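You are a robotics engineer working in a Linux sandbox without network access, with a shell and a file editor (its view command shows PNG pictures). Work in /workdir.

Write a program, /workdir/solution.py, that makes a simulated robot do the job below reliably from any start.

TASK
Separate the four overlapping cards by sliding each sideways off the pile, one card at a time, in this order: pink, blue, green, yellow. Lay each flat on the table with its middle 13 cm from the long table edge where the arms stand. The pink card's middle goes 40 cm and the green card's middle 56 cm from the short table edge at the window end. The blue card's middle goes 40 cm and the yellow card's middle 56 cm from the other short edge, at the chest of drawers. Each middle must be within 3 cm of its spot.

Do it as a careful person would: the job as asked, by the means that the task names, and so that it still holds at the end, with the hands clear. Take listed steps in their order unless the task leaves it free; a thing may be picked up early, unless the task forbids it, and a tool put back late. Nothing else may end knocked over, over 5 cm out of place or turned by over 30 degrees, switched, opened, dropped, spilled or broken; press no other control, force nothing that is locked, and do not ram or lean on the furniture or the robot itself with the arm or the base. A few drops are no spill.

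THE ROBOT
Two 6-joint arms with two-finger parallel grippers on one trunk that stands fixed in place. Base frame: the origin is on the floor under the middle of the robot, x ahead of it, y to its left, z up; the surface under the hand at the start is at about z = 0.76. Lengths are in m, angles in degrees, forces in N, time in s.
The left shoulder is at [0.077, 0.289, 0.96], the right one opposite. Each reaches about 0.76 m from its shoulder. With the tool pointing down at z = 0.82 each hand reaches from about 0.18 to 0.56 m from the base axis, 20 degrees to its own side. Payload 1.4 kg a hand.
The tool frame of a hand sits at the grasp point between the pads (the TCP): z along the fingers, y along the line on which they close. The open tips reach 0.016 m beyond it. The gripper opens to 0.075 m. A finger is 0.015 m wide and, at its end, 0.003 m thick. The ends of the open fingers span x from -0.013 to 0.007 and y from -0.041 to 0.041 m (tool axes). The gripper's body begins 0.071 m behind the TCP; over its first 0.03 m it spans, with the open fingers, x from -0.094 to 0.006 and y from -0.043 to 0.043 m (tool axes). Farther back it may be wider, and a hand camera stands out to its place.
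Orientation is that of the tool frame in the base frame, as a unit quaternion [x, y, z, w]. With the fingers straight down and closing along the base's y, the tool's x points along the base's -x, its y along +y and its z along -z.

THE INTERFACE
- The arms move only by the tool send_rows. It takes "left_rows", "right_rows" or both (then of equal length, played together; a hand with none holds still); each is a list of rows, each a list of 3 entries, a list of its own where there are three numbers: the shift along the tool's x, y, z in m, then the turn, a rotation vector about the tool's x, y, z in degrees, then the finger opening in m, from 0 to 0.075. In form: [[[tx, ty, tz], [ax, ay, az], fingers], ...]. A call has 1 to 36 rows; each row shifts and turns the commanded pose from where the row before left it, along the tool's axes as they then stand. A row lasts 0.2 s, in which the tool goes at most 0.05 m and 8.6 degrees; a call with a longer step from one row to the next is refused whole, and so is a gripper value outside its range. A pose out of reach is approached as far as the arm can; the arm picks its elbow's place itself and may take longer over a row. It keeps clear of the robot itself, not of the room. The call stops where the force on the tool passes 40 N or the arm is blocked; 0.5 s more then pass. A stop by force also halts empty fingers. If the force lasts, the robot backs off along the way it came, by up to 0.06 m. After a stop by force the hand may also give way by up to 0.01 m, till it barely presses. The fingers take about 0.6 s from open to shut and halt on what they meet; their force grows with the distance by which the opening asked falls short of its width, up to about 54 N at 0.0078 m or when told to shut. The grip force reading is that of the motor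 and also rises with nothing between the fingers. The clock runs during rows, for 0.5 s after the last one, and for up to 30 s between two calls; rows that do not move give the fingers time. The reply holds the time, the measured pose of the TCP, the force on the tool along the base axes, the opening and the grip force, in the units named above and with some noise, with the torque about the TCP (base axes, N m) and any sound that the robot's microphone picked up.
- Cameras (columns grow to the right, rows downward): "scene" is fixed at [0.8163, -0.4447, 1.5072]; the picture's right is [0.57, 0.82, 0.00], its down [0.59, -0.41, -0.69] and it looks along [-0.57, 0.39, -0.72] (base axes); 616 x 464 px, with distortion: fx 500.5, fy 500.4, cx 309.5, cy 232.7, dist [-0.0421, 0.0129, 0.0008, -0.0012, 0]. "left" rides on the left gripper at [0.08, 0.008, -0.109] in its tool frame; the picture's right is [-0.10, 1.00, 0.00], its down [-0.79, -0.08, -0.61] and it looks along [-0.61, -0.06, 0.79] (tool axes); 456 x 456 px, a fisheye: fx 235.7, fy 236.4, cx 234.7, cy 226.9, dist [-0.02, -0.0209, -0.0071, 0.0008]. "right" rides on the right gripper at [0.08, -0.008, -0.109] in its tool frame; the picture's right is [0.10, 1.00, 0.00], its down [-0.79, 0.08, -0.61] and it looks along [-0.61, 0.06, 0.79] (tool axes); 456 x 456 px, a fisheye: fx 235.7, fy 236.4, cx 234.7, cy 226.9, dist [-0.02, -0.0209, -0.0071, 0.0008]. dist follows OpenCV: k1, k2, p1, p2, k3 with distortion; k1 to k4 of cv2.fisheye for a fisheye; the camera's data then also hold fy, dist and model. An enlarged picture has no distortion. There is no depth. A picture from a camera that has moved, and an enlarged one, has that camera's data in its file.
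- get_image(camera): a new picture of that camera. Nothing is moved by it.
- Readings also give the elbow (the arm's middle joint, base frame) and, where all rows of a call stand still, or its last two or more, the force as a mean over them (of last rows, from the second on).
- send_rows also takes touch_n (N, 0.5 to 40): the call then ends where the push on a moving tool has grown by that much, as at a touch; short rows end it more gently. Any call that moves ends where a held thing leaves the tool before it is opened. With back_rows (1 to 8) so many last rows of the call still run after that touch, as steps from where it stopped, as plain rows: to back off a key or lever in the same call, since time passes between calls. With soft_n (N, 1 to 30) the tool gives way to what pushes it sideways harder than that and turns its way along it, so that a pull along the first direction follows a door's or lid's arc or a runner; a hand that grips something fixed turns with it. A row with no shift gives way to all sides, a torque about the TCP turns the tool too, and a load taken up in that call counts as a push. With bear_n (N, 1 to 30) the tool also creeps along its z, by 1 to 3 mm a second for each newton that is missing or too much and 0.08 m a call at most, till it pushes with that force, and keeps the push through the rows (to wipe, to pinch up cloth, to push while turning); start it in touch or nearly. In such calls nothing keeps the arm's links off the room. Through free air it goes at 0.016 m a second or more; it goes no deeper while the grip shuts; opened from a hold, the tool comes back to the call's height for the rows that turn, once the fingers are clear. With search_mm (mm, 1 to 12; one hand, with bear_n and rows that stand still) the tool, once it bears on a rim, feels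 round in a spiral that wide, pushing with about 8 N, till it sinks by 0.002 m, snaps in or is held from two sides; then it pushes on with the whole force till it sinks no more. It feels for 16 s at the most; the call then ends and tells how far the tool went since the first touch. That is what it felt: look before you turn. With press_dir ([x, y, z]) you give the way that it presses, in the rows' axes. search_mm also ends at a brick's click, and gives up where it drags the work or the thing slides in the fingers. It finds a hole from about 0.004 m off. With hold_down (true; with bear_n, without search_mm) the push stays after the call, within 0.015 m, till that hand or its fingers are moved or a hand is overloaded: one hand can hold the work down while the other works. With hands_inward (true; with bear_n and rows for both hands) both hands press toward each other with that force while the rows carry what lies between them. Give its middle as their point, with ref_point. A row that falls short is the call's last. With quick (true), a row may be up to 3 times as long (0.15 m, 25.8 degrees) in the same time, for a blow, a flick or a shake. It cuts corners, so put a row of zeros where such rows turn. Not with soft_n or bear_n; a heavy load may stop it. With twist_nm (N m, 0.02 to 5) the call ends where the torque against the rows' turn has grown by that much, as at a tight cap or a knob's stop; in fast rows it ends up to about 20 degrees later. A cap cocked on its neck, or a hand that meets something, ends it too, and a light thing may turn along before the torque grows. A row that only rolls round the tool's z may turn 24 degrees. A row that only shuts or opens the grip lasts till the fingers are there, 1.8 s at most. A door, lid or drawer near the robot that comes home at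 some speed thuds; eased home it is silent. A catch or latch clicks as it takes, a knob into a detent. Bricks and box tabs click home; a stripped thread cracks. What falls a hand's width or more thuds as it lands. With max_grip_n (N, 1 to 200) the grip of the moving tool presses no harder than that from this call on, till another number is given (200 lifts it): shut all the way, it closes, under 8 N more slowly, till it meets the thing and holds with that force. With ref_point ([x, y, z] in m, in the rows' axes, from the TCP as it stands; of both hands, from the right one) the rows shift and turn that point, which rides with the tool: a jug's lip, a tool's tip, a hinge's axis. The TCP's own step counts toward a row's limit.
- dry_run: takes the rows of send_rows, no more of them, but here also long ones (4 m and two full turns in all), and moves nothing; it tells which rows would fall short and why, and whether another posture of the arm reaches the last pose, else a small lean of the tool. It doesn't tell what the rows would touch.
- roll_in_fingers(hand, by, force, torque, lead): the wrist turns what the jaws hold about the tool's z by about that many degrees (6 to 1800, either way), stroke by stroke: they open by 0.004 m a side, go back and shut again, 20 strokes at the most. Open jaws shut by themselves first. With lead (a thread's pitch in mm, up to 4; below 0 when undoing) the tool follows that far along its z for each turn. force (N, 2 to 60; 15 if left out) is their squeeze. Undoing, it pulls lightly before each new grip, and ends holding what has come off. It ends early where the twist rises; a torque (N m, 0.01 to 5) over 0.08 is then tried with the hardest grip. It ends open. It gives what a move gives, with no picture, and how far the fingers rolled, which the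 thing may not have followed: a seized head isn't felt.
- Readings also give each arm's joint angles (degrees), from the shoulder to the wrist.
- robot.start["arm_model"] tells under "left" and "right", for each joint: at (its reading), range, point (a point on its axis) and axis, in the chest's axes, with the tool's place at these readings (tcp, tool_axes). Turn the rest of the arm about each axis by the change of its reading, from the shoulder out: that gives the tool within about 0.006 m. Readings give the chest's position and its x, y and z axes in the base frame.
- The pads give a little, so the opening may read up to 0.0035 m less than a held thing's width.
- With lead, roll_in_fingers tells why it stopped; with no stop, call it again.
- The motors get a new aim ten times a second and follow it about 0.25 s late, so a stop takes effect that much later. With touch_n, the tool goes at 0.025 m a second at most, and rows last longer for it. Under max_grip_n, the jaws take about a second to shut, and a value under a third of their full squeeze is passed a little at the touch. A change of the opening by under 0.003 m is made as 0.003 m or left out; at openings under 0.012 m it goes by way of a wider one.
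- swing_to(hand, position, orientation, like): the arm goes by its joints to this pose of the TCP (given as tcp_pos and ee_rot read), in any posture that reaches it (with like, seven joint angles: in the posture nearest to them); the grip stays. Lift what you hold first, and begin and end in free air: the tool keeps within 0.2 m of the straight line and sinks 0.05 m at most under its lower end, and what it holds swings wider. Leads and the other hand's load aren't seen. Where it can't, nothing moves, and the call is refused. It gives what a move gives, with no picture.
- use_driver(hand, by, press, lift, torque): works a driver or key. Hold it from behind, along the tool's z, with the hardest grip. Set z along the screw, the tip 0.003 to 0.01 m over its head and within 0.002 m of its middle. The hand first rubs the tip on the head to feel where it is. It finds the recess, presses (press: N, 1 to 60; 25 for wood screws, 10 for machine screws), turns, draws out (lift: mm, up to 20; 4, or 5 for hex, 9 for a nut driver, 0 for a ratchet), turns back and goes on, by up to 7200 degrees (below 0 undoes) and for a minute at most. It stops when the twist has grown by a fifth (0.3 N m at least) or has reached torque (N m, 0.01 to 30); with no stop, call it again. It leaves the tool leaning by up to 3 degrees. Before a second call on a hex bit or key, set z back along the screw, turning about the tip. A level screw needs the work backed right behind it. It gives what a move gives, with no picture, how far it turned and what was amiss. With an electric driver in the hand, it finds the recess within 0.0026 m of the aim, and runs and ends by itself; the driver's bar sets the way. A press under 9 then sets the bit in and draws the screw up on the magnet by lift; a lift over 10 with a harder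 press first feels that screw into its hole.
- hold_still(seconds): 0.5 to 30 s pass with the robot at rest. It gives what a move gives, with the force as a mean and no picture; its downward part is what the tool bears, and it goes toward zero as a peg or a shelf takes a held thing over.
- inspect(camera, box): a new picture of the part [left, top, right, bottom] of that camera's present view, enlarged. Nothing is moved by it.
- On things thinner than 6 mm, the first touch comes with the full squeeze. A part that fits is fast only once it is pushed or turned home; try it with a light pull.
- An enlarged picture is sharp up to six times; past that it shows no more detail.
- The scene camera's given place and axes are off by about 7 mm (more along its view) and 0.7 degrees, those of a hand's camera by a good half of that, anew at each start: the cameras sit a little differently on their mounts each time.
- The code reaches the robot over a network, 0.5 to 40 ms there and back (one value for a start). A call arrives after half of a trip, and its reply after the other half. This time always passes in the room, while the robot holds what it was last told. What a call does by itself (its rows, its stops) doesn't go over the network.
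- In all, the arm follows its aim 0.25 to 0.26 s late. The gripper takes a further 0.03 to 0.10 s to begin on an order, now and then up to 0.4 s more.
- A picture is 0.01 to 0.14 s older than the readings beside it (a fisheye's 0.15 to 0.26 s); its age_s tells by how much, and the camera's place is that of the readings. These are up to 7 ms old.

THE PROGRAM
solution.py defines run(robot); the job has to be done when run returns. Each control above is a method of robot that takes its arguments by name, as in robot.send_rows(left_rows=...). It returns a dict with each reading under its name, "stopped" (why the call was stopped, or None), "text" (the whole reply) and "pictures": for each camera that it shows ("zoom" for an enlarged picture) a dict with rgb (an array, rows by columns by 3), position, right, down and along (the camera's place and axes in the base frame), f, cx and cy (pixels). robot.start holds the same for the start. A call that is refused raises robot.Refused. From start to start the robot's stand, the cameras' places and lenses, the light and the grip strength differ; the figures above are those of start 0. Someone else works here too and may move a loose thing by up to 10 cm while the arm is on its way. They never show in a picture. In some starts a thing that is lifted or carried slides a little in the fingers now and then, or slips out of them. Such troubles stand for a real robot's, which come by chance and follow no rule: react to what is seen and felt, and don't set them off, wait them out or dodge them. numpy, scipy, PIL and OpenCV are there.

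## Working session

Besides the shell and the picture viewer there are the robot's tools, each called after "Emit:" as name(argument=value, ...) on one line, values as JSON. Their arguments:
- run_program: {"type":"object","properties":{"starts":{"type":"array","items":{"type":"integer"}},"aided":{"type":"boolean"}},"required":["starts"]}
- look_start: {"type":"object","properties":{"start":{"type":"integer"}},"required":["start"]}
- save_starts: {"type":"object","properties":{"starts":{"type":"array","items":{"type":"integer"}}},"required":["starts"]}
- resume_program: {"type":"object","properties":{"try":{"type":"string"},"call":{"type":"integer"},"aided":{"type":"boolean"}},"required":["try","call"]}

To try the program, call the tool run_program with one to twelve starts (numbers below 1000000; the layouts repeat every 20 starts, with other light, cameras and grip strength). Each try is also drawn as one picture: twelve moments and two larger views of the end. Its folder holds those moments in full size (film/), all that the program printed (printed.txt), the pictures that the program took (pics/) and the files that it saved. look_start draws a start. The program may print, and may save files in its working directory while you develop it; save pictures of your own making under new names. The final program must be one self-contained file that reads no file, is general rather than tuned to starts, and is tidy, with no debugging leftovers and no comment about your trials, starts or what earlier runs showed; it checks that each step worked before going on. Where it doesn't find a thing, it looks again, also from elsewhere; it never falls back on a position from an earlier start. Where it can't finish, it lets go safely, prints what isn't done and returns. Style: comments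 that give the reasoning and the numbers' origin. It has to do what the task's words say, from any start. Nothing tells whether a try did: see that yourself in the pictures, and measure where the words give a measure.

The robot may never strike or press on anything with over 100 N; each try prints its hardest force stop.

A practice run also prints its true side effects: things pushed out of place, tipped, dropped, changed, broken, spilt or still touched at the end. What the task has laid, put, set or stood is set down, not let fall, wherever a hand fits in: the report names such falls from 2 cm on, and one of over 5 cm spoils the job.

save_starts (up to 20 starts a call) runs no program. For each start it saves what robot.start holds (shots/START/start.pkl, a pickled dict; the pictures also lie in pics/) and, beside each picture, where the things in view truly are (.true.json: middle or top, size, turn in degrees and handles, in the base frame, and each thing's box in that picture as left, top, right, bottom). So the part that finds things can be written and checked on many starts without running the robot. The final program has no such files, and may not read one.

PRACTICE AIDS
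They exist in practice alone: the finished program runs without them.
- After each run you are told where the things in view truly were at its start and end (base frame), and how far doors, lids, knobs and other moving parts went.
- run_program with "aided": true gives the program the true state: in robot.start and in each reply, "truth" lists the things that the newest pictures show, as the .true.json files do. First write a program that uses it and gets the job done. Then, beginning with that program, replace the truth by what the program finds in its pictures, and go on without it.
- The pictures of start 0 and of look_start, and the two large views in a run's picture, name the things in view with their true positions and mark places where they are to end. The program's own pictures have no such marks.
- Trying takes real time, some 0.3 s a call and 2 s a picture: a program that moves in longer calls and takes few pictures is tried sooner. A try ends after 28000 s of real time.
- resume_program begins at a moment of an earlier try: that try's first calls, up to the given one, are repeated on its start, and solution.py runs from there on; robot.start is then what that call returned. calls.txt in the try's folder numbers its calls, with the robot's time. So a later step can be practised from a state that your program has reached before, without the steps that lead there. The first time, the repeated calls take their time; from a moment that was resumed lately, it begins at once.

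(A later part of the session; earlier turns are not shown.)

```bash
cd /workdir; for d in $(ls -d runs/*|tail -4); do echo $d; cut -c1-300 $d/printed.txt | sed 's/  */ /g; s/0\././g' | grep -v '^ *$'; done; df -h . | tail -1
```

```text
runs/007_start1
start p .390 .230 0 | b .390 -.025 0 | g .410 .145 0 | y .410 .060 0 |
look p .390 .230 0 | b .390 -.025 0 | g .410 .145 0 | y .410 .060 0 |
 hold [.41 .113] apart .127
 pink way [.001 .07 ] tip [.007 .077 .001] z .760 card [.006 .062] lag [ .018 -.034 .022] F [3.0, -6.7, 12.3]
look p .396 .297 -1 | b .391 -.023 0 | g .411 .147 0 | y .411 .062 0 |
 pink way [-.001 .183] tip [-.001 .207 .001] z .760 card [.002 .182] lag [ .005 -.028 .022] F [-1.2, -6.6, 1.0]
look p .398 .481 1 | b .391 -.023 0 | g .411 .147 0 | y .411 .062 0 |
 hold [.411 .094] apart .127
 blue way [ .001 -.07 ] tip [ .008 -.082 .001] z .764 card [ .007 -.07 ] lag [.031 .027 .021] F [4.7, 1.6, 7.0]
look p .398 .481 1 | b .393 -.100 -2 | g .412 .145 0 | y .412 .060 0 |
 blue way [ .002 -.18 ] tip [ .011 -.205 . ] z .763 card [ .011 -.183] lag [.039 .023 .022] F [5.1, 3.0, 8.4]
look p .398 .481 1 | b .397 -.290 -5 | g .412 .145 0 | y .412 .060 0 |
 blue way [-.002 .01 ] tip [-. .005 . ] z .760 card [. .] lag [ .009 -.021 .022] F [.6, -6.2, 14.5]
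look p .398 .481 1 | b .397 -.287 -5 | g .412 .145 0 | y .412 .060 0 |
 hold [.412 .028] apart .126
 green way [-.007 .07 ] tip [.003 .082 .002] z .761 card [.003 .07 ] lag [ .039 -.029 .024] F [3.5, -3.5, 9.7]
look p .398 .481 1 | b .397 -.287 -5 | g .411 .220 0 | y .412 .061 0 |
 green way [-.016 .1 ] tip [-.009 .116 .002] z .761 card [-.007 .1 ] lag [ .042 -.027 .024] F [5.2, -3.5, 1.3]
look p .398 .481 1 | b .397 -.287 -5 | g .399 .327 1 | y .412 .061 0 |
 yellow way [-.017 -.181] tip [-.014 -.207 -.001] z .767 card [-.014 -.18 ] lag [.036 .025 .022] F [4.1, 2.9, 5.4]
look p .398 .481 1 | b .397 -.287 -5 | g .399 .327 1 | y .393 -.123 -2 |
errors {'pink': [3.0, 1.0], 'blue': [2.0, -7.0], 'green': [4.0, 7.0], 'yellow': [-2.0, -3.0]}
runs/007_start2
start p .340 .130 0 | b .340 -.125 0 | g .360 .045 0 | y .360 -.040 0 |
look p .340 .130 0 | b .340 -.125 0 | g .360 .045 0 | y .360 -.040 0 |
 hold [.36 .013] apart .127
 pink way [.001 .07 ] tip [ .015 .085 -. ] z .760 card [.016 .076] lag [ .045 -.033 .021] F [3.2, -3.1, 7.4]
look p .354 .210 0 | b .341 -.124 0 | g .362 .047 -1 | y .361 -.038 0 |
 pink way [-.009 .17 ] tip [-.002 .194 .001] z .759 card [.001 .182] lag [ .038 -.032 .022] F [4.8, -6.2, 13.3]
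look p .352 .397 2 | b .341 -.124 0 | g .362 .047 -1 | y .361 -.038 0 |
 pink way [-.007 -.017] tip [ .001 -.005 . ] z .759 card [ . -.001] lag [.027 .051 .022] F [-.4, 9.3, 14.9]
look p .353 .390 2 | b .341 -.124 0 | g .362 .047 -1 | y .361 -.038 0 |
 pink way [-.008 -.01 ] tip [-. -.002 .001] z .759 card [. .] lag [.03 .03 .022] F [-.7, 5.1, 17.4]
look p .354 .389 1 | b .341 -.124 0 | g .362 .047 -1 | y .361 -.038 0 |
 pink way [-.009 -.009] tip [-. -.002 . ] z .759 card [. .] lag [.034 .028 .022] F [.7, 4.6, 16.7]
look p .355 .387 1 | b .341 -.124 0 | g .362 .047 -1 | y .361 -.038 0 |
 pink way [-.01 -.007] tip [-.001 -.002 .001] z .759 card [. .] lag [.036 .022 .022] F [.3, 5.0, 17.4]
look p .355 .386 1 | b .341 -.124 0 | g .362 .047 -1 | y .361 -.038 0 |
 pink way [-.01 -.006] tip [-.001 -.001 . ] z .759 card [. .] lag [.037 .02 .022] F [1.0, 4.2, 17.6]
look p .356 .385 1 | b .341 -.124 0 | g .362 .047 -1 | y .361 -.038 0 |
 pink way [-.011 -.005] tip [-.001 -.001 .001] z .759 card [. .] lag [.041 .016 .022] F [-.2, 3.2, 18.0]
look p .356 .385 1 | b .341 -.124 0 | g .362 .047 -1 | y .361 -.038 0 |
 pink way [-.011 -.005] tip [-.001 -.001 . ] z .759 card [. .] lag [.041 .017 .022] F [-1.2, 3.6, 19.3]
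look p .356 .385 1 | b .341 -.124 0 | g .362 .047 -1 | y .361 -.038 0 |
 pink way [-.011 -.005] tip [-.001 -.001 . ] z .759 card [. .] lag [.042 .017 .022] F [-.4, 2.9, 18.1]
look p .357 .385 1 | b .341 -.124 0 | g .362 .047 -1 | y .361 -.038 0 |
 pink way [-.012 -.005] tip [-.001 -.001 . ] z .759 card [. .] lag [.046 .017 .022] F [.1, 3.6, 18.4]
look p .357 .385 1 | b .341 -.124 0 | g .362 .047 -1 | y .361 -.038 0 |
 pink way [-.012 -.005] tip [-.001 -.001 . ] z .759 card [. .] lag [.046 .017 .022] F [.5, 2.2, 18.6]
look p .357 .385 1 | b .341 -.124 0 | g .362 .047 -1 | y .361 -.038 0 |
 pink way [-.012 -.005] tip [-.001 -.001 . ] z .759 card [. .] lag [.046 .017 .022] F [-.9, 2.2, 17.5]
look p .357 .385 1 | b .341 -.124 0 | g .362 .047 -1 | y .361 -.038 0 |
 pink way [-.012 -.005] tip [-.001 -.001 . ] z .759 card [. .] lag [.047 .016 .022] F [-.5, 2.7, 19.2]
look p .357 .385 1 | b .341 -.124 0 | g .362 .047 -1 | y .361 -.038 0 |
 pink way [-.012 -.005] tip [-.001 -.001 . ] z .759 card [. .] lag [.048 .016 .022] F [-.1, 2.9, 18.2]
look p .358 .385 1 | b .341 -.124 0 | g .362 .047 -1 | y .361 -.038 0 |
 pink way [-.013 -.005] tip [-.001 -.001 . ] z .759 card [. .] lag [.05 .018 .022] F [-.4, 2.6, 19.1]
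look p .359 .385 1 | b .341 -.124 0 | g .362 .047 -1 | y .361 -.038 0 |
 pink way [-.014 -.005] tip [-.002 -.001 . ] z .759 card [. .] lag [.055 .018 .022] F [.0, 2.6, 18.4]
look p .360 .385 1 | b .341 -.124 0 | g .362 .047 -1 | y .361 -.038 0 |
 pink way [-.015 -.005] tip [-.002 -.001 .001] z .759 card [. .] lag [.059 .018 .022] F [1.1, 1.0, 17.5]
look p .360 .385 1 | b .341 -.124 0 | g .362 .047 -1 | y .361 -.038 0 |
 pink way [-.015 -.005] tip [-.002 -.001 . ] z .759 card [. .] lag [.06 .018 .022] F [2.2, 1.8, 16.4]
look p .360 .385 1 | b .341 -.124 0 | g .362 .047 -1 | y .361 -.038 0 |
 pink way [-.015 -.005] tip [-.002 -.001 .001] z .759 card [. .] lag [.06 .018 .022] F [.9, 2.7, 16.9]
errors {'pink': [15.0, 5.0], 'blue': [-4.0, 256.0], 'green': [17.0, -173.0], 'yellow': [16.0, 182.0]}
runs/007_start6
start p .390 .180 0 | b .390 -.075 0 | g .410 .095 0 | y .410 .010 0 |
look p .390 .180 0 | b .390 -.075 0 | g .410 .095 0 | y .410 .010 0 |
 hold [.41 .063] apart .127
 pink way [.001 .07 ] tip [.013 .082 . ] z .759 card [.014 .075] lag [ .037 -.033 .022] F [4.1, -4.8, 8.5]
look p .402 .261 0 | b .391 -.074 0 | g .411 .096 0 | y .411 .011 0 |
 pink way [-.007 .169] tip [-.002 .193 . ] z .760 card [. .183] lag [ .029 -.018 .022] F [3.0, -2.3, 12.0]
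look p .399 .448 2 | b .391 -.074 0 | g .411 .096 0 | y .411 .011 0 |
 pink way [-.004 -.018] tip [ .006 -.018 -. ] z .760 card [ .006 -.015] lag [.024 .041 .022] F [1.0, 6.1, 11.7]
look p .406 .428 2 | b .391 -.074 0 | g .411 .096 0 | y .411 .011 0 |
 pink way [-.011 .002] tip [-.002 .002 . ] z .760 card [. .] lag [.034 .003 .022] F [2.6, -1.4, 12.2]
look p .406 .429 2 | b .391 -.074 0 | g .411 .096 0 | y .411 .011 0 |
 pink way [-.011 .001] tip [-.002 .003 . ] z .760 card [. .] lag [.035 .006 .022] F [2.9, -1.5, 11.9]
look p .406 .429 2 | b .391 -.074 0 | g .411 .096 0 | y .411 .011 0 |
 pink way [-.011 .001] tip [-.002 .002 . ] z .760 card [. .] lag [.034 .006 .022] F [3.5, -.9, 11.4]
look p .406 .429 2 | b .391 -.074 0 | g .411 .096 0 | y .411 .011 0 |
 pink way [-.011 .001] tip [-.002 .002 . ] z .760 card [. .] lag [.035 .006 .022] F [2.9, -.9, 11.8]
look p .406 .429 2 | b .391 -.074 0 | g .411 .096 0 | y .411 .011 0 |
 pink way [-.011 .001] tip [-.002 .002 . ] z .760 card [. .] lag [.036 .005 .022] F [3.6, -.3, 11.2]
look p .406 .429 2 | b .391 -.074 0 | g .411 .096 0 | y .411 .011 0 |
 pink way [-.011 .001] tip [-.002 .002 . ] z .760 card [. .] lag [.035 .005 .022] F [2.4, -.1, 12.7]
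look p .406 .429 2 | b .391 -.074 0 | g .411 .096 0 | y .411 .011 0 |
 pink way [-.011 .001] tip [-.002 .002 -. ] z .760 card [. .] lag [.036 .005 .022] F [2.6, -.6, 13.8]
look p .406 .429 2 | b .391 -.074 0 | g .411 .096 0 | y .411 .011 0 |
 pink way [-.011 .001] tip [-.002 .002 -. ] z .760 card [. .] lag [.036 .005 .022] F [2.8, -1.0, 13.2]
look p .406 .429 2 | b .391 -.074 0 | g .411 .096 0 | y .411 .011 0 |
 pink way [-.011 .001] tip [-.002 .002 . ] z .760 card [. .] lag [.037 .006 .022] F [2.0, .3, 12.9]
look p .406 .429 2 | b .391 -.074 0 | g .411 .096 0 | y .411 .011 0 |
 pink way [-.011 .001] tip [-.002 .002 -. ] z .760 card [. .] lag [.037 .004 .022] F [2.0, -.1, 13.2]
look p .406 .429 2 | b .391 -.074 0 | g .411 .096 0 | y .411 .011 0 |
 pink way [-.011 .001] tip [-.002 .002 . ] z .760 card [. .] lag [.037 .004 .022] F [1.9, -.2, 14.2]
look p .406 .429 2 | b .391 -.074 0 | g .411 .096 0 | y .411 .011 0 |
 pink way [-.011 .001] tip [-.002 .002 . ] z .760 card [. .] lag [.037 .004 .022] F [2.3, .3, 13.9]
look p .407 .429 2 | b .391 -.074 0 | g .411 .096 0 | y .411 .011 0 |
 pink way [-.012 .001] tip [-.003 .003 . ] z .760 card [. .] lag [.041 .005 .022] F [3.2, -.3, 12.4]
look p .407 .429 2 | b .391 -.074 0 | g .411 .096 0 | y .411 .011 0 |
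 pink way [-.012 .001] tip [-.002 .002 . ] z .760 card [. .] lag [.042 .005 .022] F [2.6, -2.2, 12.9]
look p .407 .430 2 | b .391 -.074 0 | g .411 .096 0 | y .411 .011 0 |
 pink way [-.012 . ] tip [-.002 .002 . ] z .759 card [. .] lag [.042 .008 .022] F [3.2, -.4, 13.7]
look p .407 .430 2 | b .391 -.074 0 | g .411 .096 0 | y .411 .011 0 |
 pink way [-.012 . ] tip [-.002 .002 . ] z .760 card [. .] lag [.042 .006 .022] F [3.2, -.5, 13.3]
look p .407 .430 2 | b .391 -.074 0 | g .411 .096 0 | y .411 .011 0 |
 pink way [-.012 . ] tip [-.002 .002 . ] z .759 card [.001 . ] lag [.043 .006 .022] F [2.1, -.2, 14.0]
errors {'pink': [12.0, .0], 'blue': [-4.0, 256.0], 'green': [16.0, -174.0], 'yellow': [16.0, 181.0]}
runs/007_start7
start p .490 .080 0 | b .490 -.175 0 | g .510 -.005 0 | y .510 -.090 0 |
!! time: 3.5
left_tcp_pos: [.4409, .3516, 1.0185]
left_ee_rot: [.0, .997, -.003, .074]
left_contact_force: [-8.9, -.6, -4.5]
left_ft_torque: [-.05, -.07, -.04]
left_grip_width: .0
left_grasp_force: 41.2
left_joint angles: [-7.5, 29.9, .0, 56.9, 84.9, 88.5, -7.4]
left_elbow: [.2101, .3199, 1.1891]
right_tcp_pos: [.4531, -.449, 1.0127]
right_ee_rot: [.002, .994, -.016, .105]
right_contact_force: [-1.8, 4.9, -8.7]
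right_ft_torque: [-.25, -.56, -.06]
right_grip_width: .0
right_grasp_force: 4.5
right_joint angles: [-19.7, 35.2, .0, 49.9, 82.9, 87.7, -19.2]
right_elbow: [.222, -.358, 1.1762]
right hand out of reach, approached as far as the arm can: row 3 (row 3: joint 4 at its end (1 is at the shoulder); short by .008 m and .0 degrees)
left joints allow a turn about the tool's z of: [11.0, -13.0]
right joints allow a turn about the tool's z of: [14.0, -10.0]
chest position: [.0001, .0, .9601]
chest axes: [[1.0, .0, .0], [.0, 1.0, .0], [.0, .0, 1.0]]
look p .490 .080 0 | b .490 -.175 0 | g .510 -.005 0 | y .510 -.090 0 |
 hold [ .51 -.037] apart .127
 pink way [.001 .07 ] tip [.01 .083 .001] z .762 card [.009 .073] lag [ .032 -.027 .023] F [7.6, -4.7, 5.2]
!! time: 33.6
left_tcp_pos: [.4506, .3317, .9934]
left_ee_rot: [.001, .998, -.004, .06]
left_contact_force: [5.1, .2, -.5]
left_ft_torque: [-.04, -.1, .02]
left_grip_width: .0
left_grasp_force: 41.3
left_joint angles: [-4.6, 32.1, .0, 59.4, 81.6, 88.9, -4.7]
left_elbow: [.2201, .313, 1.1837]
right_tcp_pos: [.4437, -.4072, 1.0023]
right_ee_rot: [-.001, .997, .023, .077]
right_contact_force: [-9.4, 3.2, -5.3]
right_ft_torque: [-.14, -.51, -.04]
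right_grip_width: .0
right_grasp_force: 4.9
right_joint angles: [-16.0, 33.1, .0, 55.6, 83.5, 85.0, -15.8]
right_elbow: [.218, -.345, 1.181]
right hand out of reach, approached as far as the arm can: row 11 (row 11: joint 4 at its end (1 is at the shoulder); short by .011 m and 1.0 degrees)
left joints allow a turn about the tool's z of: [11.0, -12.0]
right joints allow a turn about the tool's z of: [14.0, -10.0]
chest position: [.0001, .0, .9601]
chest axes: [[1.0, .0, .0], [.0, 1.0, .0], [.0, .0, 1.0]]
look p .496 .159 1 | b .489 -.175 0 | g .509 -.005 0 | y .509 -.090 0 |
 pink way [-.001 .171] tip [.002 .194 . ] z .762 card [.001 .169] lag [ .025 -.011 .022] F [5.0, -1.6, 5.1]
!! time: 54.6
left_tcp_pos: [.4758, .3484, .9077]
left_ee_rot: [-.001, .997, -.026, .079]
left_contact_force: [7.1, 1.9, -.1]
left_ft_torque: [-.09, .01, .04]
left_grip_width: .0
left_grasp_force: 4.5
left_joint angles: [-7.5, 35.8, .0, 73.1, 62.5, 85.9, -7.0]
left_elbow: [.2331, .3231, 1.174]
right_tcp_pos: [.4436, -.4123, 1.0032]
right_ee_rot: [-.001, .997, .018, .079]
right_contact_force: [-5.2, 3.0, -4.5]
right_ft_torque: [-.09, -.52, -.04]
right_grip_width: .0
right_grasp_force: 4.9
right_joint angles: [-16.5, 33.2, .0, 55.2, 83.5, 85.4, -16.2]
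right_elbow: [.2181, -.347, 1.1811]
right hand out of reach, approached as far as the arm can: row 2 (row 2: joint 4 at its end (1 is at the shoulder); short by .01 m and 1.0 degrees)
left joints allow a turn about the tool's z of: [11.0, -13.0]
right joints allow a turn about the tool's z of: [14.0, -10.0]
chest position: [.0001, .0, .9601]
chest axes: [[1.0, .0, .0], [.0, 1.0, .0], [.0, .0, 1.0]]
look p .493 .330 2 | b .489 -.175 0 | g .509 -.005 0 | y .509 -.090 0 |
 hold [ .509 -.058] apart .127
 blue way [ .002 -.07 ] tip [ .004 -.079 -.001] z .760 card [ .004 -.066] lag [-.028 .039 .02 ] F [1.0, 4.3, 8.0]
!! time: 83.3
left_tcp_pos: [.4442, .3505, 1.0247]
left_ee_rot: [.0, .997, .0, .081]
left_contact_force: [-8.7, -2.0, -4.3]
left_ft_torque: [-.04, -.06, .04]
left_grip_width: .0
left_grasp_force: 4.7
left_joint angles: [-7.2, 3.3, .0, 54.7, 85.8, 88.8, -7.1]
left_elbow: [.2119, .319, 1.188]
right_tcp_pos: [.4425, -.4333, 1.0012]
right_ee_rot: [.0, .997, -.001, .076]
right_contact_force: [-1.6, 1.8, -2.0]
right_ft_torque: [-.14, -.49, -.05]
right_grip_width: .0
right_grasp_force: 4.6
right_joint angles: [-18.3, 34.2, .0, 54.1, 83.3, 87.4, -18.1]
right_elbow: [.2199, -.3531, 1.178]
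right hand out of reach, approached as far as the arm can: row 12 (row 12: joint 4 at its end (1 is at the shoulder); short by .024 m and 1.0 degrees)
left joints allow a turn about the tool's z of: [11.0, -13.0]
right joints allow a turn about the tool's z of: [14.0, -10.0]
chest position: [.0001, .0, .9601]
chest axes: [[1.0, .0, .0], [.0, 1.0, .0], [.0, .0, 1.0]]
look p .493 .330 2 | b .474 -.244 1 | g .511 -.006 0 | y .511 -.092 0 |
 blue way [ .021 -.186] tip [ .021 -.208 -.003] z .759 card [ .023 -.191] lag [-.042 .037 .019] F [-4.3, 6.1, 9.8]
!! time: 105.1
left_tcp_pos: [.4418, .3504, 1.0165]
left_ee_rot: [.001, .998, .002, .069]
left_contact_force: [3.9, .9, 2.2]
left_ft_torque: [-.03, -.01, .0]
left_grip_width: .0
left_grasp_force: 4.8
left_joint angles: [-7.0, 3.4, .0, 56.5, 85.2, 89.3, -7.1]
left_elbow: [.2127, .3189, 1.188]
right_tcp_pos: [.4434, -.4472, .993]
right_ee_rot: [-.001, .997, .003, .073]
right_contact_force: [-8.0, 3.2, -4.7]
right_ft_torque: [-.14, -.51, -.01]
right_grip_width: .0
right_grasp_force: 4.7
right_joint angles: [-2.2, 35.9, .0, 53.3, 83.1, 86.7, -2.1]
right_elbow: [.2238, -.36, 1.1741]
right hand out of reach, approached as far as the arm can: row 5 (row 5: joint 4 at its end (1 is at the shoulder); short by .02 m and 1.0 degrees)
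left joints allow a turn about the tool's z of: [11.0, -13.0]
right joints allow a turn about the tool's z of: [14.0, -10.0]
chest position: [.0001, .0, .9601]
chest axes: [[1.0, .0, .0], [.0, 1.0, .0], [.0, .0, 1.0]]
look p .493 .330 2 | b .478 -.433 -2 | g .511 -.006 0 | y .511 -.092 0 |
 blue way [.017 .003] tip [ .019 .007 -.002] z .758 card [.018 .004] lag [-.068 .007 .02 ] F [-8.8, .1, 1.0]
< truncated lines 237-287 >
...ft_ee_rot: [.0, .997, .0, .071]
left_contact_force: [-3.3, -.8, -1.7]
left_ft_torque: [.02, .01, .0]
left_grip_width: .0
left_grasp_force: 4.6
left_joint angles: [-7.1, 3.8, .0, 55.7, 85.4, 89.0, -6.9]
left_elbow: [.214, .3189, 1.187]
right_tcp_pos: [.4398, -.4478, .9982]
right_ee_rot: [-.002, .997, -.001, .075]
right_contact_force: [-7.3, 3.0, -4.4]
right_ft_torque: [-.14, -.5, -.02]
right_grip_width: .0
right_grasp_force: 41.2
right_joint angles: [-2.3, 34.8, .0, 53.8, 83.2, 87.1, -2.3]
right_elbow: [.22, -.3591, 1.1771]
right hand out of reach, approached as far as the arm can: row 5 (row 5: joint 4 at its end (1 is at the shoulder); short by .021 m and 1.0 degrees)
left joints allow a turn about the tool's z of: [11.0, -13.0]
right joints allow a turn about the tool's z of: [14.0, -10.0]
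chest position: [.0001, .0, .9601]
chest axes: [[1.0, .0, .0], [.0, 1.0, .0], [.0, .0, 1.0]]
look p .493 .330 2 | b .482 -.423 -2 | g .511 -.006 0 | y .511 -.092 0 |
 blue way [ .013 -.007] tip [ .002 -.002 -.003] z .758 card [.001 . ] lag [-.074 .023 .019] F [-7.9, 2.5, 11.1]
!! time: 177.9
left_tcp_pos: [.444, .3503, 1.0168]
left_ee_rot: [.0, .997, .0, .071]
left_contact_force: [1.5, -.1, 1.0]
left_ft_torque: [.03, .03, .03]
left_grip_width: .0
left_grasp_force: 41.4
left_joint angles: [-7.1, 3.9, .0, 55.8, 85.3, 89.0, -7.0]
left_elbow: [.214, .3189, 1.187]
right_tcp_pos: [.4462, -.4464, .9933]
right_ee_rot: [.001, .997, .004, .077]
right_contact_force: [-7.6, 2.2, -5.3]
right_ft_torque: [-.12, -.53, -.05]
right_grip_width: .0
right_grasp_force: 4.4
right_joint angles: [-2.1, 36.3, .0, 52.6, 83.0, 86.5, -19.7]
right_elbow: [.2251, -.361, 1.173]
right hand out of reach, approached as far as the arm can: row 5 (row 5: joint 4 at its end (1 is at the shoulder); short by .023 m and 1.0 degrees)
left joints allow a turn about the tool's z of: [11.0, -13.0]
right joints allow a turn about the tool's z of: [14.0, -10.0]
chest position: [.0002, .0, .9601]
chest axes: [[1.0, .0, -.0001], [.0, 1.0, .0], [.0001, .0, 1.0]]
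look p .493 .330 2 | b .468 -.418 -2 | g .511 -.006 0 | y .511 -.092 0 |
 blue way [ .027 -.012] tip [ .033 -.012 -.003] z .758 card [ .032 -.01 ] lag [-.076 .025 .019] F [-8.9, 3.4, 11.0]
!! time: 196.8
left_tcp_pos: [.4428, .3497, 1.0123]
left_ee_rot: [.0, .998, -.001, .066]
left_contact_force: [4.2, 1.4, 2.3]
left_ft_torque: [.0, .06, -.04]
left_grip_width: .0
left_grasp_force: 41.1
left_joint angles: [-7.0, 3.9, .0, 56.8, 84.8, 89.0, -7.0]
left_elbow: [.214, .3189, 1.187]
right_tcp_pos: [.4442, -.4466, .9886]
right_ee_rot: [-.002, .998, .006, .069]
right_contact_force: [-6.2, 2.4, -5.6]
right_ft_torque: [-.18, -.59, -.02]
right_grip_width: .0
right_grasp_force: 4.2
right_joint angles: [-2.2, 36.6, .0, 53.2, 83.0, 86.7, -2.2]
right_elbow: [.2272, -.3609, 1.172]
right hand out of reach, approached as far as the arm can: row 5 (row 5: joint 4 at its end (1 is at the shoulder); short by .025 m and 1.0 degrees)
left joints allow a turn about the tool's z of: [11.0, -13.0]
right joints allow a turn about the tool's z of: [14.0, -10.0]
chest position: [.0001, .0, .9601]
chest axes: [[1.0, .0, .0], [.0, 1.0, .0], [.0, .0, 1.0]]
look p .493 .330 2 | b .481 -.422 -2 | g .511 -.006 0 | y .511 -.092 0 |
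 blue way [ .014 -.008] tip [ .016 -.007 -.002] z .758 card [ .016 -.005] lag [-.065 .021 .019] F [-6.8, 2.2, 9.3]
!! time: 214.5
left_tcp_pos: [.4427, .3496, 1.0156]
left_ee_rot: [.0, .998, .0, .068]
left_contact_force: [-3.5, -.7, -2.6]
left_ft_torque: [.04, -.06, -.04]
left_grip_width: .0
left_grasp_force: 4.9
left_joint angles: [-7.0, 3.8, .0, 56.1, 85.3, 89.0, -7.0]
left_elbow: [.214, .3189, 1.187]
right_tcp_pos: [.4422, -.4452, .9936]
right_ee_rot: [.003, .997, .007, .073]
right_contact_force: [-9.5, 3.6, -6.8]
right_ft_torque: [-.14, -.52, -.05]
right_grip_width: .0
right_grasp_force: 4.3
right_joint angles: [-2.2, 35.6, .0, 53.6, 83.1, 86.4, -19.6]
right_elbow: [.223, -.3602, 1.1751]
right hand out of reach, approached as far as the arm can: row 5 (row 5: joint 4 at its end (1 is at the shoulder); short by .024 m and 1.0 degrees)
left joints allow a turn about the tool's z of: [11.0, -13.0]
right joints allow a turn about the tool's z of: [14.0, -10.0]
chest position: [.0001, .0, .9601]
chest axes: [[1.0, .0, .0], [.0, 1.0, .0], [.0, .0, 1.0]]
look p .493 .330 2 | b .477 -.421 -2 | g .511 -.006 0 | y .511 -.092 0 |
 blue way [ .018 -.009] tip [ .026 -.01 -.002] z .758 card [ .024 -.008] lag [-.065 .02 .019] F [-8.7, 3.7, 9.9]
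!! time: 232.6
left_tcp_pos: [.4422, .3501, 1.013]
left_ee_rot: [-.001, .998, -.001, .068]
left_contact_force: [1.8, -.4, -.2]
left_ft_torque: [.05, .02, .0]
left_grip_width: .0
left_grasp_force: 4.7
left_joint angles: [-7.1, 3.5, .0, 57.2, 84.6, 89.0, -7.0]
left_elbow: [.2129, .3191, 1.1871]
right_tcp_pos: [.4506, -.4501, .9922]
right_ee_rot: [-.002, .997, .0, .08]
right_contact_force: [-6.9, 2.2, -5.1]
right_ft_torque: [-.12, -.55, -.01]
right_grip_width: .0
right_grasp_force: 41.7
right_joint angles: [-2.2, 37.2, .0, 51.4, 82.8, 86.8, -2.2]
right_elbow: [.2279, -.362, 1.1701]
right hand out of reach, approached as far as the arm can: row 5 (row 5: joint 4 at its end (1 is at the shoulder); short by .023 m and 1.0 degrees)
left joints allow a turn about the tool's z of: [11.0, -13.0]
right joints allow a turn about the tool's z of: [14.0, -10.0]
chest position: [.0001, .0, .9601]
chest axes: [[1.0, .0, .0], [.0, 1.0, .0], [.0, .0, 1.0]]
look p .493 .330 2 | b .488 -.424 -3 | g .511 -.006 0 | y .511 -.092 0 |
 hold [ .511 -.124] apart .127
 green way [-.006 .07 ] tip [-.005 .08 . ] z .768 card [-.005 .066] lag [ .024 -.019 .023] F [4.6, -3.5, 3.1]
!! time: 261.4
left_tcp_pos: [.442, .3468, 1.0207]
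left_ee_rot: [-.001, .997, -.004, .078]
left_contact_force: [-9.2, -1.7, -5.6]
left_ft_torque: [-.11, -.08, .05]
left_grip_width: .0
left_grasp_force: 4.5
left_joint angles: [-6.9, 29.7, .0, 56.6, 84.9, 88.5, -6.6]
left_elbow: [.21, .3179, 1.189]
right_tcp_pos: [.4362, -.4176, .9975]
right_ee_rot: [.003, .998, .022, .065]
right_contact_force: [-4.5, 1.5, -4.8]
right_ft_torque: [-.06, -.46, -.05]
right_grip_width: .0
right_grasp_force: 4.4
right_joint angles: [-17.5, 33.0, .0, 56.9, 83.6, 85.4, -16.9]
right_elbow: [.216, -.349, 1.1812]
right hand out of reach, approached as far as the arm can: row 10 (row 10: joint 4 at its end (1 is at the shoulder); short by .037 m and 2.0 degrees)
left joints allow a turn about the tool's z of: [11.0, -13.0]
right joints allow a turn about the tool's z of: [14.0, -10.0]
chest position: [.0001, .0, .9601]
chest axes: [[1.0, .0, -.0001], [.0, 1.0, .0], [.0001, .0, 1.0]]
look p .493 .330 2 | b .488 -.424 -3 | g .504 .063 2 | y .496 -.085 0 |
 green way [-.009 .107] tip [-.004 .127 .001] z .764 card [-.004 .114] lag [ .038 -.011 .022] F [4.0, -.5, 5.7]
!! time: 281.0
left_tcp_pos: [.4834, .2366, .8817]
left_ee_rot: [-.002, .995, -.041, .093]
left_contact_force: [4.3, -.8, -.7]
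left_ft_torque: [-.04, -.02, .05]
left_grip_width: .0
left_grasp_force: 4.7
left_joint angles: [6.5, 36.4, .0, 78.1, 54.4, 86.6, 7.1]
left_elbow: [.236, .2801, 1.1731]
right_tcp_pos: [.4376, -.4212, .9983]
right_ee_rot: [.001, .998, .016, .068]
right_contact_force: [-4.0, 2.1, -4.1]
right_ft_torque: [-.09, -.44, -.03]
right_grip_width: .0
right_grasp_force: 41.0
right_joint angles: [-17.6, 33.3, .0, 56.3, 83.5, 86.0, -17.3]
right_elbow: [.2169, -.3501, 1.181]
right hand out of reach, approached as far as the arm can: row 2 (row 2: joint 4 at its end (1 is at the shoulder); short by .006 m and .0 degrees)
left joints allow a turn about the tool's z of: [13.0, -11.0]
right joints allow a turn about the tool's z of: [14.0, -10.0]
chest position: [.0001, .0, .9601]
chest axes: [[1.0, .0, .0], [.0, 1.0, .0], [.0, .0, 1.0]]
look p .493 .330 2 | b .488 -.424 -3 | g .496 .181 4 | y .496 -.085 0 |
 green way [-.001 -.011] tip [ .001 -.013 . ] z .762 card [ .002 -.01 ] lag [.013 .012 .022] F [2.1, 2.3, 5.7]
!! time: 295.6
left_tcp_pos: [.4887, .2217, .8875]
left_ee_rot: [.0, .995, -.029, .092]
left_contact_force: [6.9, -1.9, .3]
left_ft_torque: [.01, -.07, .04]
left_grip_width: .0
left_grasp_force: 4.6
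left_joint angles: [8.8, 38.1, .0, 73.9, 57.0, 88.3, 8.9]
left_elbow: [.2409, .272, 1.168]
right_tcp_pos: [.441, -.4254, 1.0001]
right_ee_rot: [.0, .997, .012, .074]
right_contact_force: [-5.1, 2.2, -3.9]
right_ft_torque: [-.15, -.49, .02]
right_grip_width: .0
right_grasp_force: 41.2
right_joint angles: [-18.0, 33.7, .0, 55.2, 83.4, 86.0, -17.7]
right_elbow: [.2179, -.3509, 1.18]
right hand out of reach, approached as far as the arm can: row 2 (row 2: joint 4 at its end (1 is at the shoulder); short by .006 m and .0 degrees)
left joints allow a turn about the tool's z of: [13.0, -11.0]
right joints allow a turn about the tool's z of: [14.0, -10.0]
chest position: [.0001, .0, .9601]
chest axes: [[1.0, .0, .0], [.0, 1.0, .0], [.0, .0, 1.0]]
look p .493 .330 2 | b .488 -.424 -3 | g .498 .170 4 | y .496 -.085 0 |
 yellow way [-.001 -.185] tip [ .001 -.211 -.003] z .762 card [ . -.189] lag [-.022 .036 .019] F [4.3, 4.5, 8.0]
!! time: 319.1
left_tcp_pos: [.4442, .3494, 1.0231]
left_ee_rot: [-.001, .997, -.001, .074]
left_contact_force: [-5.6, -1.6, -2.0]
left_ft_torque: [-.03, -.16, .02]
left_grip_width: .0
left_grasp_force: 41.2
left_joint angles: [-7.1, 31.1, .0, 53.9, 86.6, 88.8, -6.9]
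left_elbow: [.2148, .319, 1.1859]
right_tcp_pos: [.4384, -.4356, .9999]
right_ee_rot: [.002, .997, .002, .071]
right_contact_force: [-4.6, 1.0, -4.4]
right_ft_torque: [-.09, -.46, -.04]
right_grip_width: .0
right_grasp_force: 41.0
right_joint angles: [-18.9, 33.9, .0, 55.0, 83.4, 87.1, -18.5]
right_elbow: [.218, -.354, 1.1789]
right hand out of reach, approached as far as the arm can: row 7 (row 7: joint 4 at its end (1 is at the shoulder); short by .019 m and 1.0 degrees)
left joints allow a turn about the tool's z of: [11.0, -13.0]
right joints allow a turn about the tool's z of: [14.0, -10.0]
chest position: [.0001, .0, .9601]
chest axes: [[1.0, .0, .0], [.0, 1.0, .0], [.0, .0, 1.0]]
look p .493 .330 2 | b .488 -.424 -3 | g .498 .170 4 | y .475 -.276 -1 |
 yellow way [.02 .006] tip [ .021 .008 -.002] z .759 card [.02 .007] lag [-.064 . .019] F [-7.3, -1.6, 1.1]
!! time: 337.6
left_tcp_pos: [.4403, .3509, 1.0134]
left_ee_rot: [.003, .998, -.002, .059]
left_contact_force: [4.8, -1.3, 1.9]
left_ft_torque: [-.03, .01, .01]
left_grip_width: .0
left_grasp_force: 4.9
left_joint angles: [-7.2, 31.2, .0, 56.1, 86.0, 88.9, -7.5]
left_elbow: [.2159, .3202, 1.1859]
right_tcp_pos: [.4463, -.4327, .9961]
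right_ee_rot: [.0, .997, .005, .075]
right_contact_force: [-6.0, 1.8, -3.7]
right_ft_torque: [-.08, -.5, -.04]
right_grip_width: .0
right_grasp_force: 4.4
right_joint angles: [-18.4, 35.3, .0, 53.6, 83.2, 86.7, -18.2]
right_elbow: [.2241, -.3541, 1.1752]
right hand out of reach, approached as far as the arm can: row 7 (row 7: joint 4 at its end (1 is at the shoulder); short by .027 m and 1.0 degrees)
left joints allow a turn about the tool's z of: [11.0, -13.0]
right joints allow a turn about the tool's z of: [14.0, -10.0]
chest position: [.0001, .0, .9601]
chest axes: [[1.0, .0, .0], [.0, 1.0, .0], [.0, .0, 1.0]]
look p .493 .330 2 | b .488 -.424 -3 | g .498 .170 4 | y .476 -.265 0 |
 yellow way [ .019 -.005] tip [ .025 -.004 -.002] z .759 card [.024 . ] lag [-.067 .013 .019] F [-7.8, .5, 1.1]
!! time: 356.7
left_tcp_pos: [.4425, .3508, 1.0136]
left_ee_rot: [.003, .998, -.001, .066]
left_contact_force: [-2.6, -.1, -2.7]
left_ft_torque: [.0, -.02, -.02]
left_grip_width: .0
left_grasp_force: 4.9
left_joint angles: [-7.2, 3.9, .0, 56.5, 85.1, 88.9, -7.4]
left_elbow: [.2138, .3191, 1.1871]
right_tcp_pos: [.4449, -.4334, .9986]
right_ee_rot: [-.001, .997, .004, .077]
right_contact_force: [-9.2, 2.9, -7.5]
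right_ft_torque: [-.16, -.57, -.02]
right_grip_width: .0
right_grasp_force: 41.0
right_joint angles: [-18.5, 34.8, .0, 53.7, 83.2, 86.8, -18.4]
right_elbow: [.222, -.3541, 1.177]
right hand out of reach, approached as far as the arm can: row 7 (row 7: joint 4 at its end (1 is at the shoulder); short by .028 m and 1.0 degrees)
left joints allow a turn about the tool's z of: [11.0, -13.0]
right joints allow a turn about the tool's z of: [14.0, -10.0]
chest position: [.0001, .0, .9601]
chest axes: [[1.0, .0, .0], [.0, 1.0, .0], [.0, .0, 1.0]]
look p .493 .330 2 | b .488 -.424 -3 | g .498 .170 4 | y .482 -.262 -1 |
 yellow way [ .013 -.008] tip [ .001 -.006 -.003] z .759 card [. .] lag [-.077 .022 .019] F [-8.3, 2.2, 1.4]
!! time: 375.6
left_tcp_pos: [.4436, .351, 1.0149]
left_ee_rot: [-.002, .997, .002, .071]
left_contact_force: [.2, .3, -.6]
left_ft_torque: [-.03, -.02, -.02]
left_grip_width: .0
left_grasp_force: 41.5
left_joint angles: [-7.1, 3.7, .0, 56.5, 84.7, 89.2, -6.9]
left_elbow: [.213, .3189, 1.1869]
right_tcp_pos: [.4415, -.4297, .9974]
right_ee_rot: [.0, .998, .003, .07]
right_contact_force: [-6.8, 2.6, -4.7]
right_ft_torque: [-.11, -.49, -.01]
right_grip_width: .0
right_grasp_force: 41.1
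right_joint angles: [-18.0, 34.3, .0, 54.8, 83.3, 87.2, -17.8]
right_elbow: [.221, -.3521, 1.178]
right hand out of reach, approached as far as the arm can: row 7 (row 7: joint 4 at its end (1 is at the shoulder); short by .023 m and 1.0 degrees)
left joints allow a turn about the tool's z of: [11.0, -13.0]
right joints allow a turn about the tool's z of: [14.0, -10.0]
chest position: [.0001, .0, .9601]
chest axes: [[1.0, .0, .0], [.0, 1.0, .0], [.0, .0, 1.0]]
look p .493 .330 2 | b .488 -.424 -3 | g .498 .170 4 | y .462 -.258 -1 |
 yellow way [ .033 -.012] tip [ .036 -.011 -.003] z .759 card [ .035 -.005] lag [-.069 .021 .019] F [-8.5, 1.9, 9.5]
!! time: 395.2
left_tcp_pos: [.4431, .351, 1.0169]
left_ee_rot: [-.001, .997, .002, .072]
left_contact_force: [4.0, -.1, 2.5]
left_ft_torque: [-.01, .05, -.04]
left_grip_width: .0
left_grasp_force: 4.9
left_joint angles: [-7.1, 3.5, .0, 56.2, 85.0, 89.2, -6.9]
left_elbow: [.213, .3189, 1.1869]
right_tcp_pos: [.4482, -.431, .9969]
right_ee_rot: [-.001, .997, .001, .076]
right_contact_force: [-.5, .6, -2.7]
right_ft_torque: [-.12, -.54, -.02]
right_grip_width: .0
right_grasp_force: 4.8
right_joint angles: [-17.9, 35.4, .0, 53.2, 83.1, 87.2, -17.9]
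right_elbow: [.2249, -.3531, 1.1752]
right hand out of reach, approached as far as the arm can: row 7 (row 7: joint 4 at its end (1 is at the shoulder); short by .026 m and 1.0 degrees)
left joints allow a turn about the tool's z of: [11.0, -13.0]
right joints allow a turn about the tool's z of: [14.0, -10.0]
chest position: [.0001, .0, .9601]
chest axes: [[1.0, .0, .0], [.0, 1.0, .0], [.0, .0, 1.0]]
look p .493 .330 2 | b .488 -.424 -3 | g .498 .170 4 | y .479 -.260 -1 |
 yellow way [ .016 -.01 ] tip [ .018 -.01 -.003] z .759 card [ .018 -.004] lag [-.07 .021 .019] F [-8.4, 1.1, 1.6]
errors {'pink': [-2.0, .0], 'blue': [-7.0, 6.0], 'green': [3.0, .0], 'yellow': [-16.0, 1.0]}
/dev/vda        252G  1.9G   80G   3% /
```

```bash
cd /workdir; cat > ident.py <<'E'
import pickle,numpy as np
from scipy.spatial.transform import Rotation as Rot
np.set_printoptions(precision=2,suppress=True,linewidth=200)
m=pickle.load(open('shots/7/start.pkl','rb'))['arm_model']['left']
idx=[0,1,3,4,5,6]
def fk(q):
    P=np.array(m['point'])[idx]+[0,0,0.96];A=np.array(m['axis'])[idx];p=np.array(m['tcp'])+[0,0,.96];R=Rot.from_matrix(np.array(m['tool_axes']).T)
    d=q-np.radians(m['at'])[idx]
    for i in range(6):
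        r=Rot.from_rotvec(A[i]*d[i]); P[i+1:]=r.apply(P[i+1:]-P[i])+P[i] if i<5 else P[i+1:]; A[i+1:]=r.apply(A[i+1:]) if i<5 else A[i+1:]; p=r.apply(p-P[i])+P[i]; R=r*R
    return p,R,np.hstack([np.cross(A,p-P),A]).T
def ik(p,R,q):
    for _ in range(20):
        a,b,J=fk(q); q=q+np.linalg.solve(J,np.r_[p-a,(R*b.inv()).as_rotvec()])
    return q
D=[];T=[];Z=[]
for tag,k,p,qq,r in pickle.load(open('runs/005_start7/log.pkl','rb'))[:78]:
    if k!='left': continue
    q=np.radians(r['left_joint angles'])[idx]
    qm=ik(np.array(r['left_tcp_pos']),Rot.from_quat(r['left_ee_rot']),q); qc=ik(p,Rot.from_quat(qq),q)
    if len(D)<2: print(np.degrees(qm-q))
    J=fk(qm)[2]; D.append(qm-qc); T.append(J.T@np.r_[r['left_contact_force'],r['left_ft_torque']]); Z.append(r['left_tcp_pos'][2])
D=np.array(D);T=np.array(T);Z=np.array(Z)
for j in range(6):
    c=np.polyfit(D[:,j],T[:,j],1); print(j,'k,off',c,'resid',np.std(T[:,j]-np.polyval(c,D[:,j])).round(3),'free lag deg pct',np.degrees(np.percentile(D[Z>0.79,j],[0,15,50,85,100])),'contact',np.degrees(np.percentile(D[Z<0.79,j],[0,50,100])))
E
python3 ident.py
```

```text
[ 0.04  0.03 -0.04 -0.03  0.03  0.08]
[-0.06  0.15 -0.23  0.2  -0.07  0.11]
0 k,off [64.73  0.04] resid 0.294 free lag deg pct [-0.41 -0.25 -0.06  0.16  0.51] contact [-1.05 -0.04  1.08]
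1 k,off [38.55 -0.3 ] resid 1.021 free lag deg pct [-1.39  0.17  0.94  1.11  1.49] contact [-1.97 -1.22  0.1 ]
2 k,off [67.95  0.12] resid 1.016 free lag deg pct [-1.2  -0.12  0.41  1.05  1.2 ] contact [-2.07 -0.55  0.52]
3 k,off [3.45 0.17] resid 0.962 free lag deg pct [-0.75 -0.49 -0.1   0.19  0.8 ] contact [-0.25  0.78  2.28]
4 k,off [12.25 -0.04] resid 0.118 free lag deg pct [-0.59 -0.37 -0.2   0.7   0.86] contact [-3.76 -0.2   3.23]
5 k,off [13.04  0.01] resid 0.055 free lag deg pct [-0.62 -0.37 -0.11  0.18  0.54] contact [-1.35 -0.09  1.02]
```

```bash
cd /workdir; cat > parts/arms0.py <<'E'
import pickle
import numpy as np
from scipy.spatial.transform import Rotation as Rot
np.set_printoptions(precision=3, suppress=True, linewidth=200)
SIGN = {"left": 1.0, "right": -1.0}
TABLE_Z = 0.76
UP = np.array([0.0, 0.0, 1.0])
DOWN = Rot.from_quat([0, 1, 0, 0])
TIP = np.array([0.0, 0.0, 0.016])
JOINTS = [0, 1, 3, 4, 5, 6]
STIFFNESS = np.array([80.0, 80.0, 80.0, 20.0, 10.0, 10.0])
FRICTION = np.array([0.5, 1.3, 1.3, 0.1, 0.1, 0.05])
MU = 0.55

class Arm:
    def __init__(self, robot, side):
        self.robot, self.side, self.reply = robot, side, robot.start
        self.model = robot.start["arm_model"][side]
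        self.chest = np.array(robot.start["chest position"])
        self.aim = self.measured()
        self.log = []

    def measured(self):
        rot = Rot.from_quat(self.reply[self.side + "_ee_rot"])
        return np.array(self.reply[self.side + "_tcp_pos"]) + rot.apply(TIP), rot

    def forward(self, angles):
        m = self.model
        rot = Rot.from_matrix(np.transpose(m["tool_axes"]))
        points = np.vstack([np.array(m["point"])[JOINTS], m["tcp"] + rot.apply(TIP)]) + self.chest
        axes = np.array(m["axis"])[JOINTS]
        for i, change in enumerate(angles - np.radians(m["at"])[JOINTS]):
            spin = Rot.from_rotvec(axes[i] * change)
            points[i:] = spin.apply(points[i:] - points[i]) + points[i]
            axes[i:] = spin.apply(axes[i:])
            rot = spin * rot
        return points[-1], rot, np.hstack([np.cross(axes, points[-1] - points[:-1]), axes]).T

    def solve(self, tip, rot):
        angles = np.radians(self.model["at"])[JOINTS]
        for _ in range(30):
            at, turned, jacobian = self.forward(angles)
            error = np.r_[tip - at, (rot * turned.inv()).as_rotvec()]
            if np.linalg.norm(error) < 1e-3:
                break
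            angles = angles + np.linalg.solve(jacobian.T @ jacobian + 1e-3 * np.eye(6), jacobian.T @ error).clip(-0.3, 0.3)
        return angles, jacobian

    def loaded(self, tip, rot, push, heading):
        _, jacobian = self.solve(tip, rot)
        rates = np.linalg.solve(jacobian, np.r_[heading, 0, 0, 0])
        lead = jacobian @ ((jacobian[:3].T @ push + FRICTION * np.tanh(rates / 0.3)) / STIFFNESS)
        return tip + lead[:3], Rot.from_rotvec(lead[3:]) * rot

    def line_to(self, tip, rot, speed):
        tip0, rot0 = self.aim
        spin = (rot * rot0.inv()).as_rotvec()
        count = int(np.ceil(max(1, np.linalg.norm(tip - tip0) / (0.2 * speed), np.degrees(np.linalg.norm(spin)) / 5)))
        return [(tip0 + s * (tip - tip0), Rot.from_rotvec(s * spin) * rot0) for s in np.arange(1, count + 1) / count]

    def follow(self, poses, tag=None):
        rows = []
        for tip, rot in poses + poses[-1:] * 2:
            tip0, rot0 = self.aim
            shift = rot0.inv().apply(tip - rot.apply(TIP) - tip0 + rot0.apply(TIP))
            rows.append([shift.tolist(), (rot0.inv() * rot).as_rotvec(degrees=True).tolist(), 0.0])
            self.aim = tip, rot
        for first in range(0, len(rows), 36):
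            self.reply = self.robot.send_rows(**{self.side + "_rows": rows[first:first + 36]})
            if self.reply["stopped"] or "short by" in self.reply["text"]:
                print("!!", self.reply["stopped"], [l for l in self.reply["text"].split("\n") if "short by" in l])
        self.log.append((tag, self.aim[0], self.aim[1].as_quat(), {a: b for a, b in self.reply.items() if a not in ("pictures", "text", "truth")}))

    def move(self, tip, rot, speed, tag=None):
        self.follow(self.line_to(np.array(tip, float), rot, speed), tag)
E
cat parts/arms0.py > solution.py; cat >> solution.py <<'E'
def run(robot):
    a=Arm(robot,'left'); b=Arm(robot,'right')
    def lean(sg,fwd,out): return Rot.from_rotvec([-sg*out,-fwd,0],degrees=True)*DOWN
    b.move([0.38,-0.4,0.9],lean(-1,10,0),0.2)
    edge=[t for t in robot.start["truth"] if t["name"] == "front table strip"][0]["top"][0]-0.13
    def card():
        t=max([t for t in a.reply['truth'] if t['name']=='blank card' and t['centre'][0]<edge+0.3],key=lambda t:t['centre'][1]); return np.array(t['centre'][:2]+[t['yaw']/1000])
    mm=lambda v:(1000*v).round().astype(int)
    N=4.5
    for way in [(0,0.08),(0,0.17),(-0.03,0),(0.03,0),(0,-0.03),(0,0.012),(-0.012,0),(0.012,0),(-0.01,-0.01),(0,-0.12),(-0.03,0),(0.03,0)]:
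        way=np.array([*way,0]); R=lean(1,12,5); c0=card()
        p=np.r_[c0[:2],0.76]
        a.move(p+0.045*UP,R,0.15)
        a.move(*a.loaded(p,R,-N*UP,-UP),0.03,('press',))
        t0=a.measured()[0]; F0=a.reply['left_contact_force']
        h=way/np.linalg.norm(way); push=N*(MU*h-UP)
        n=int(np.ceil(np.linalg.norm(way)*1.12/0.008))
        path=[a.loaded(t0+way*1.12*i/n,R,push,h) for i in range(n+1)]
        a.follow(a.line_to(*path[0],0.04)+path[1:],('slide',h))
        t1=a.measured()[0]; c1=card(); F1=a.reply['left_contact_force']; e=(a.measured()[1]*R.inv()).as_rotvec(degrees=True).round(1)
        a.move(t1,R,0.05); a.move(t1+0.05*UP,R,0.06,('up',))
        print(mm(way[:2]),'t0',mm(t0-p),F0[2],'tiperr',mm(t1-t0-way*1.12),e,F1,'card',mm(c1-c0),'after',mm(card()-c0))
    pickle.dump((a.model,a.log),open('log.pkl','wb'))
    print('\n'*3+' '*2000)
E
```

```text
(no output)
```

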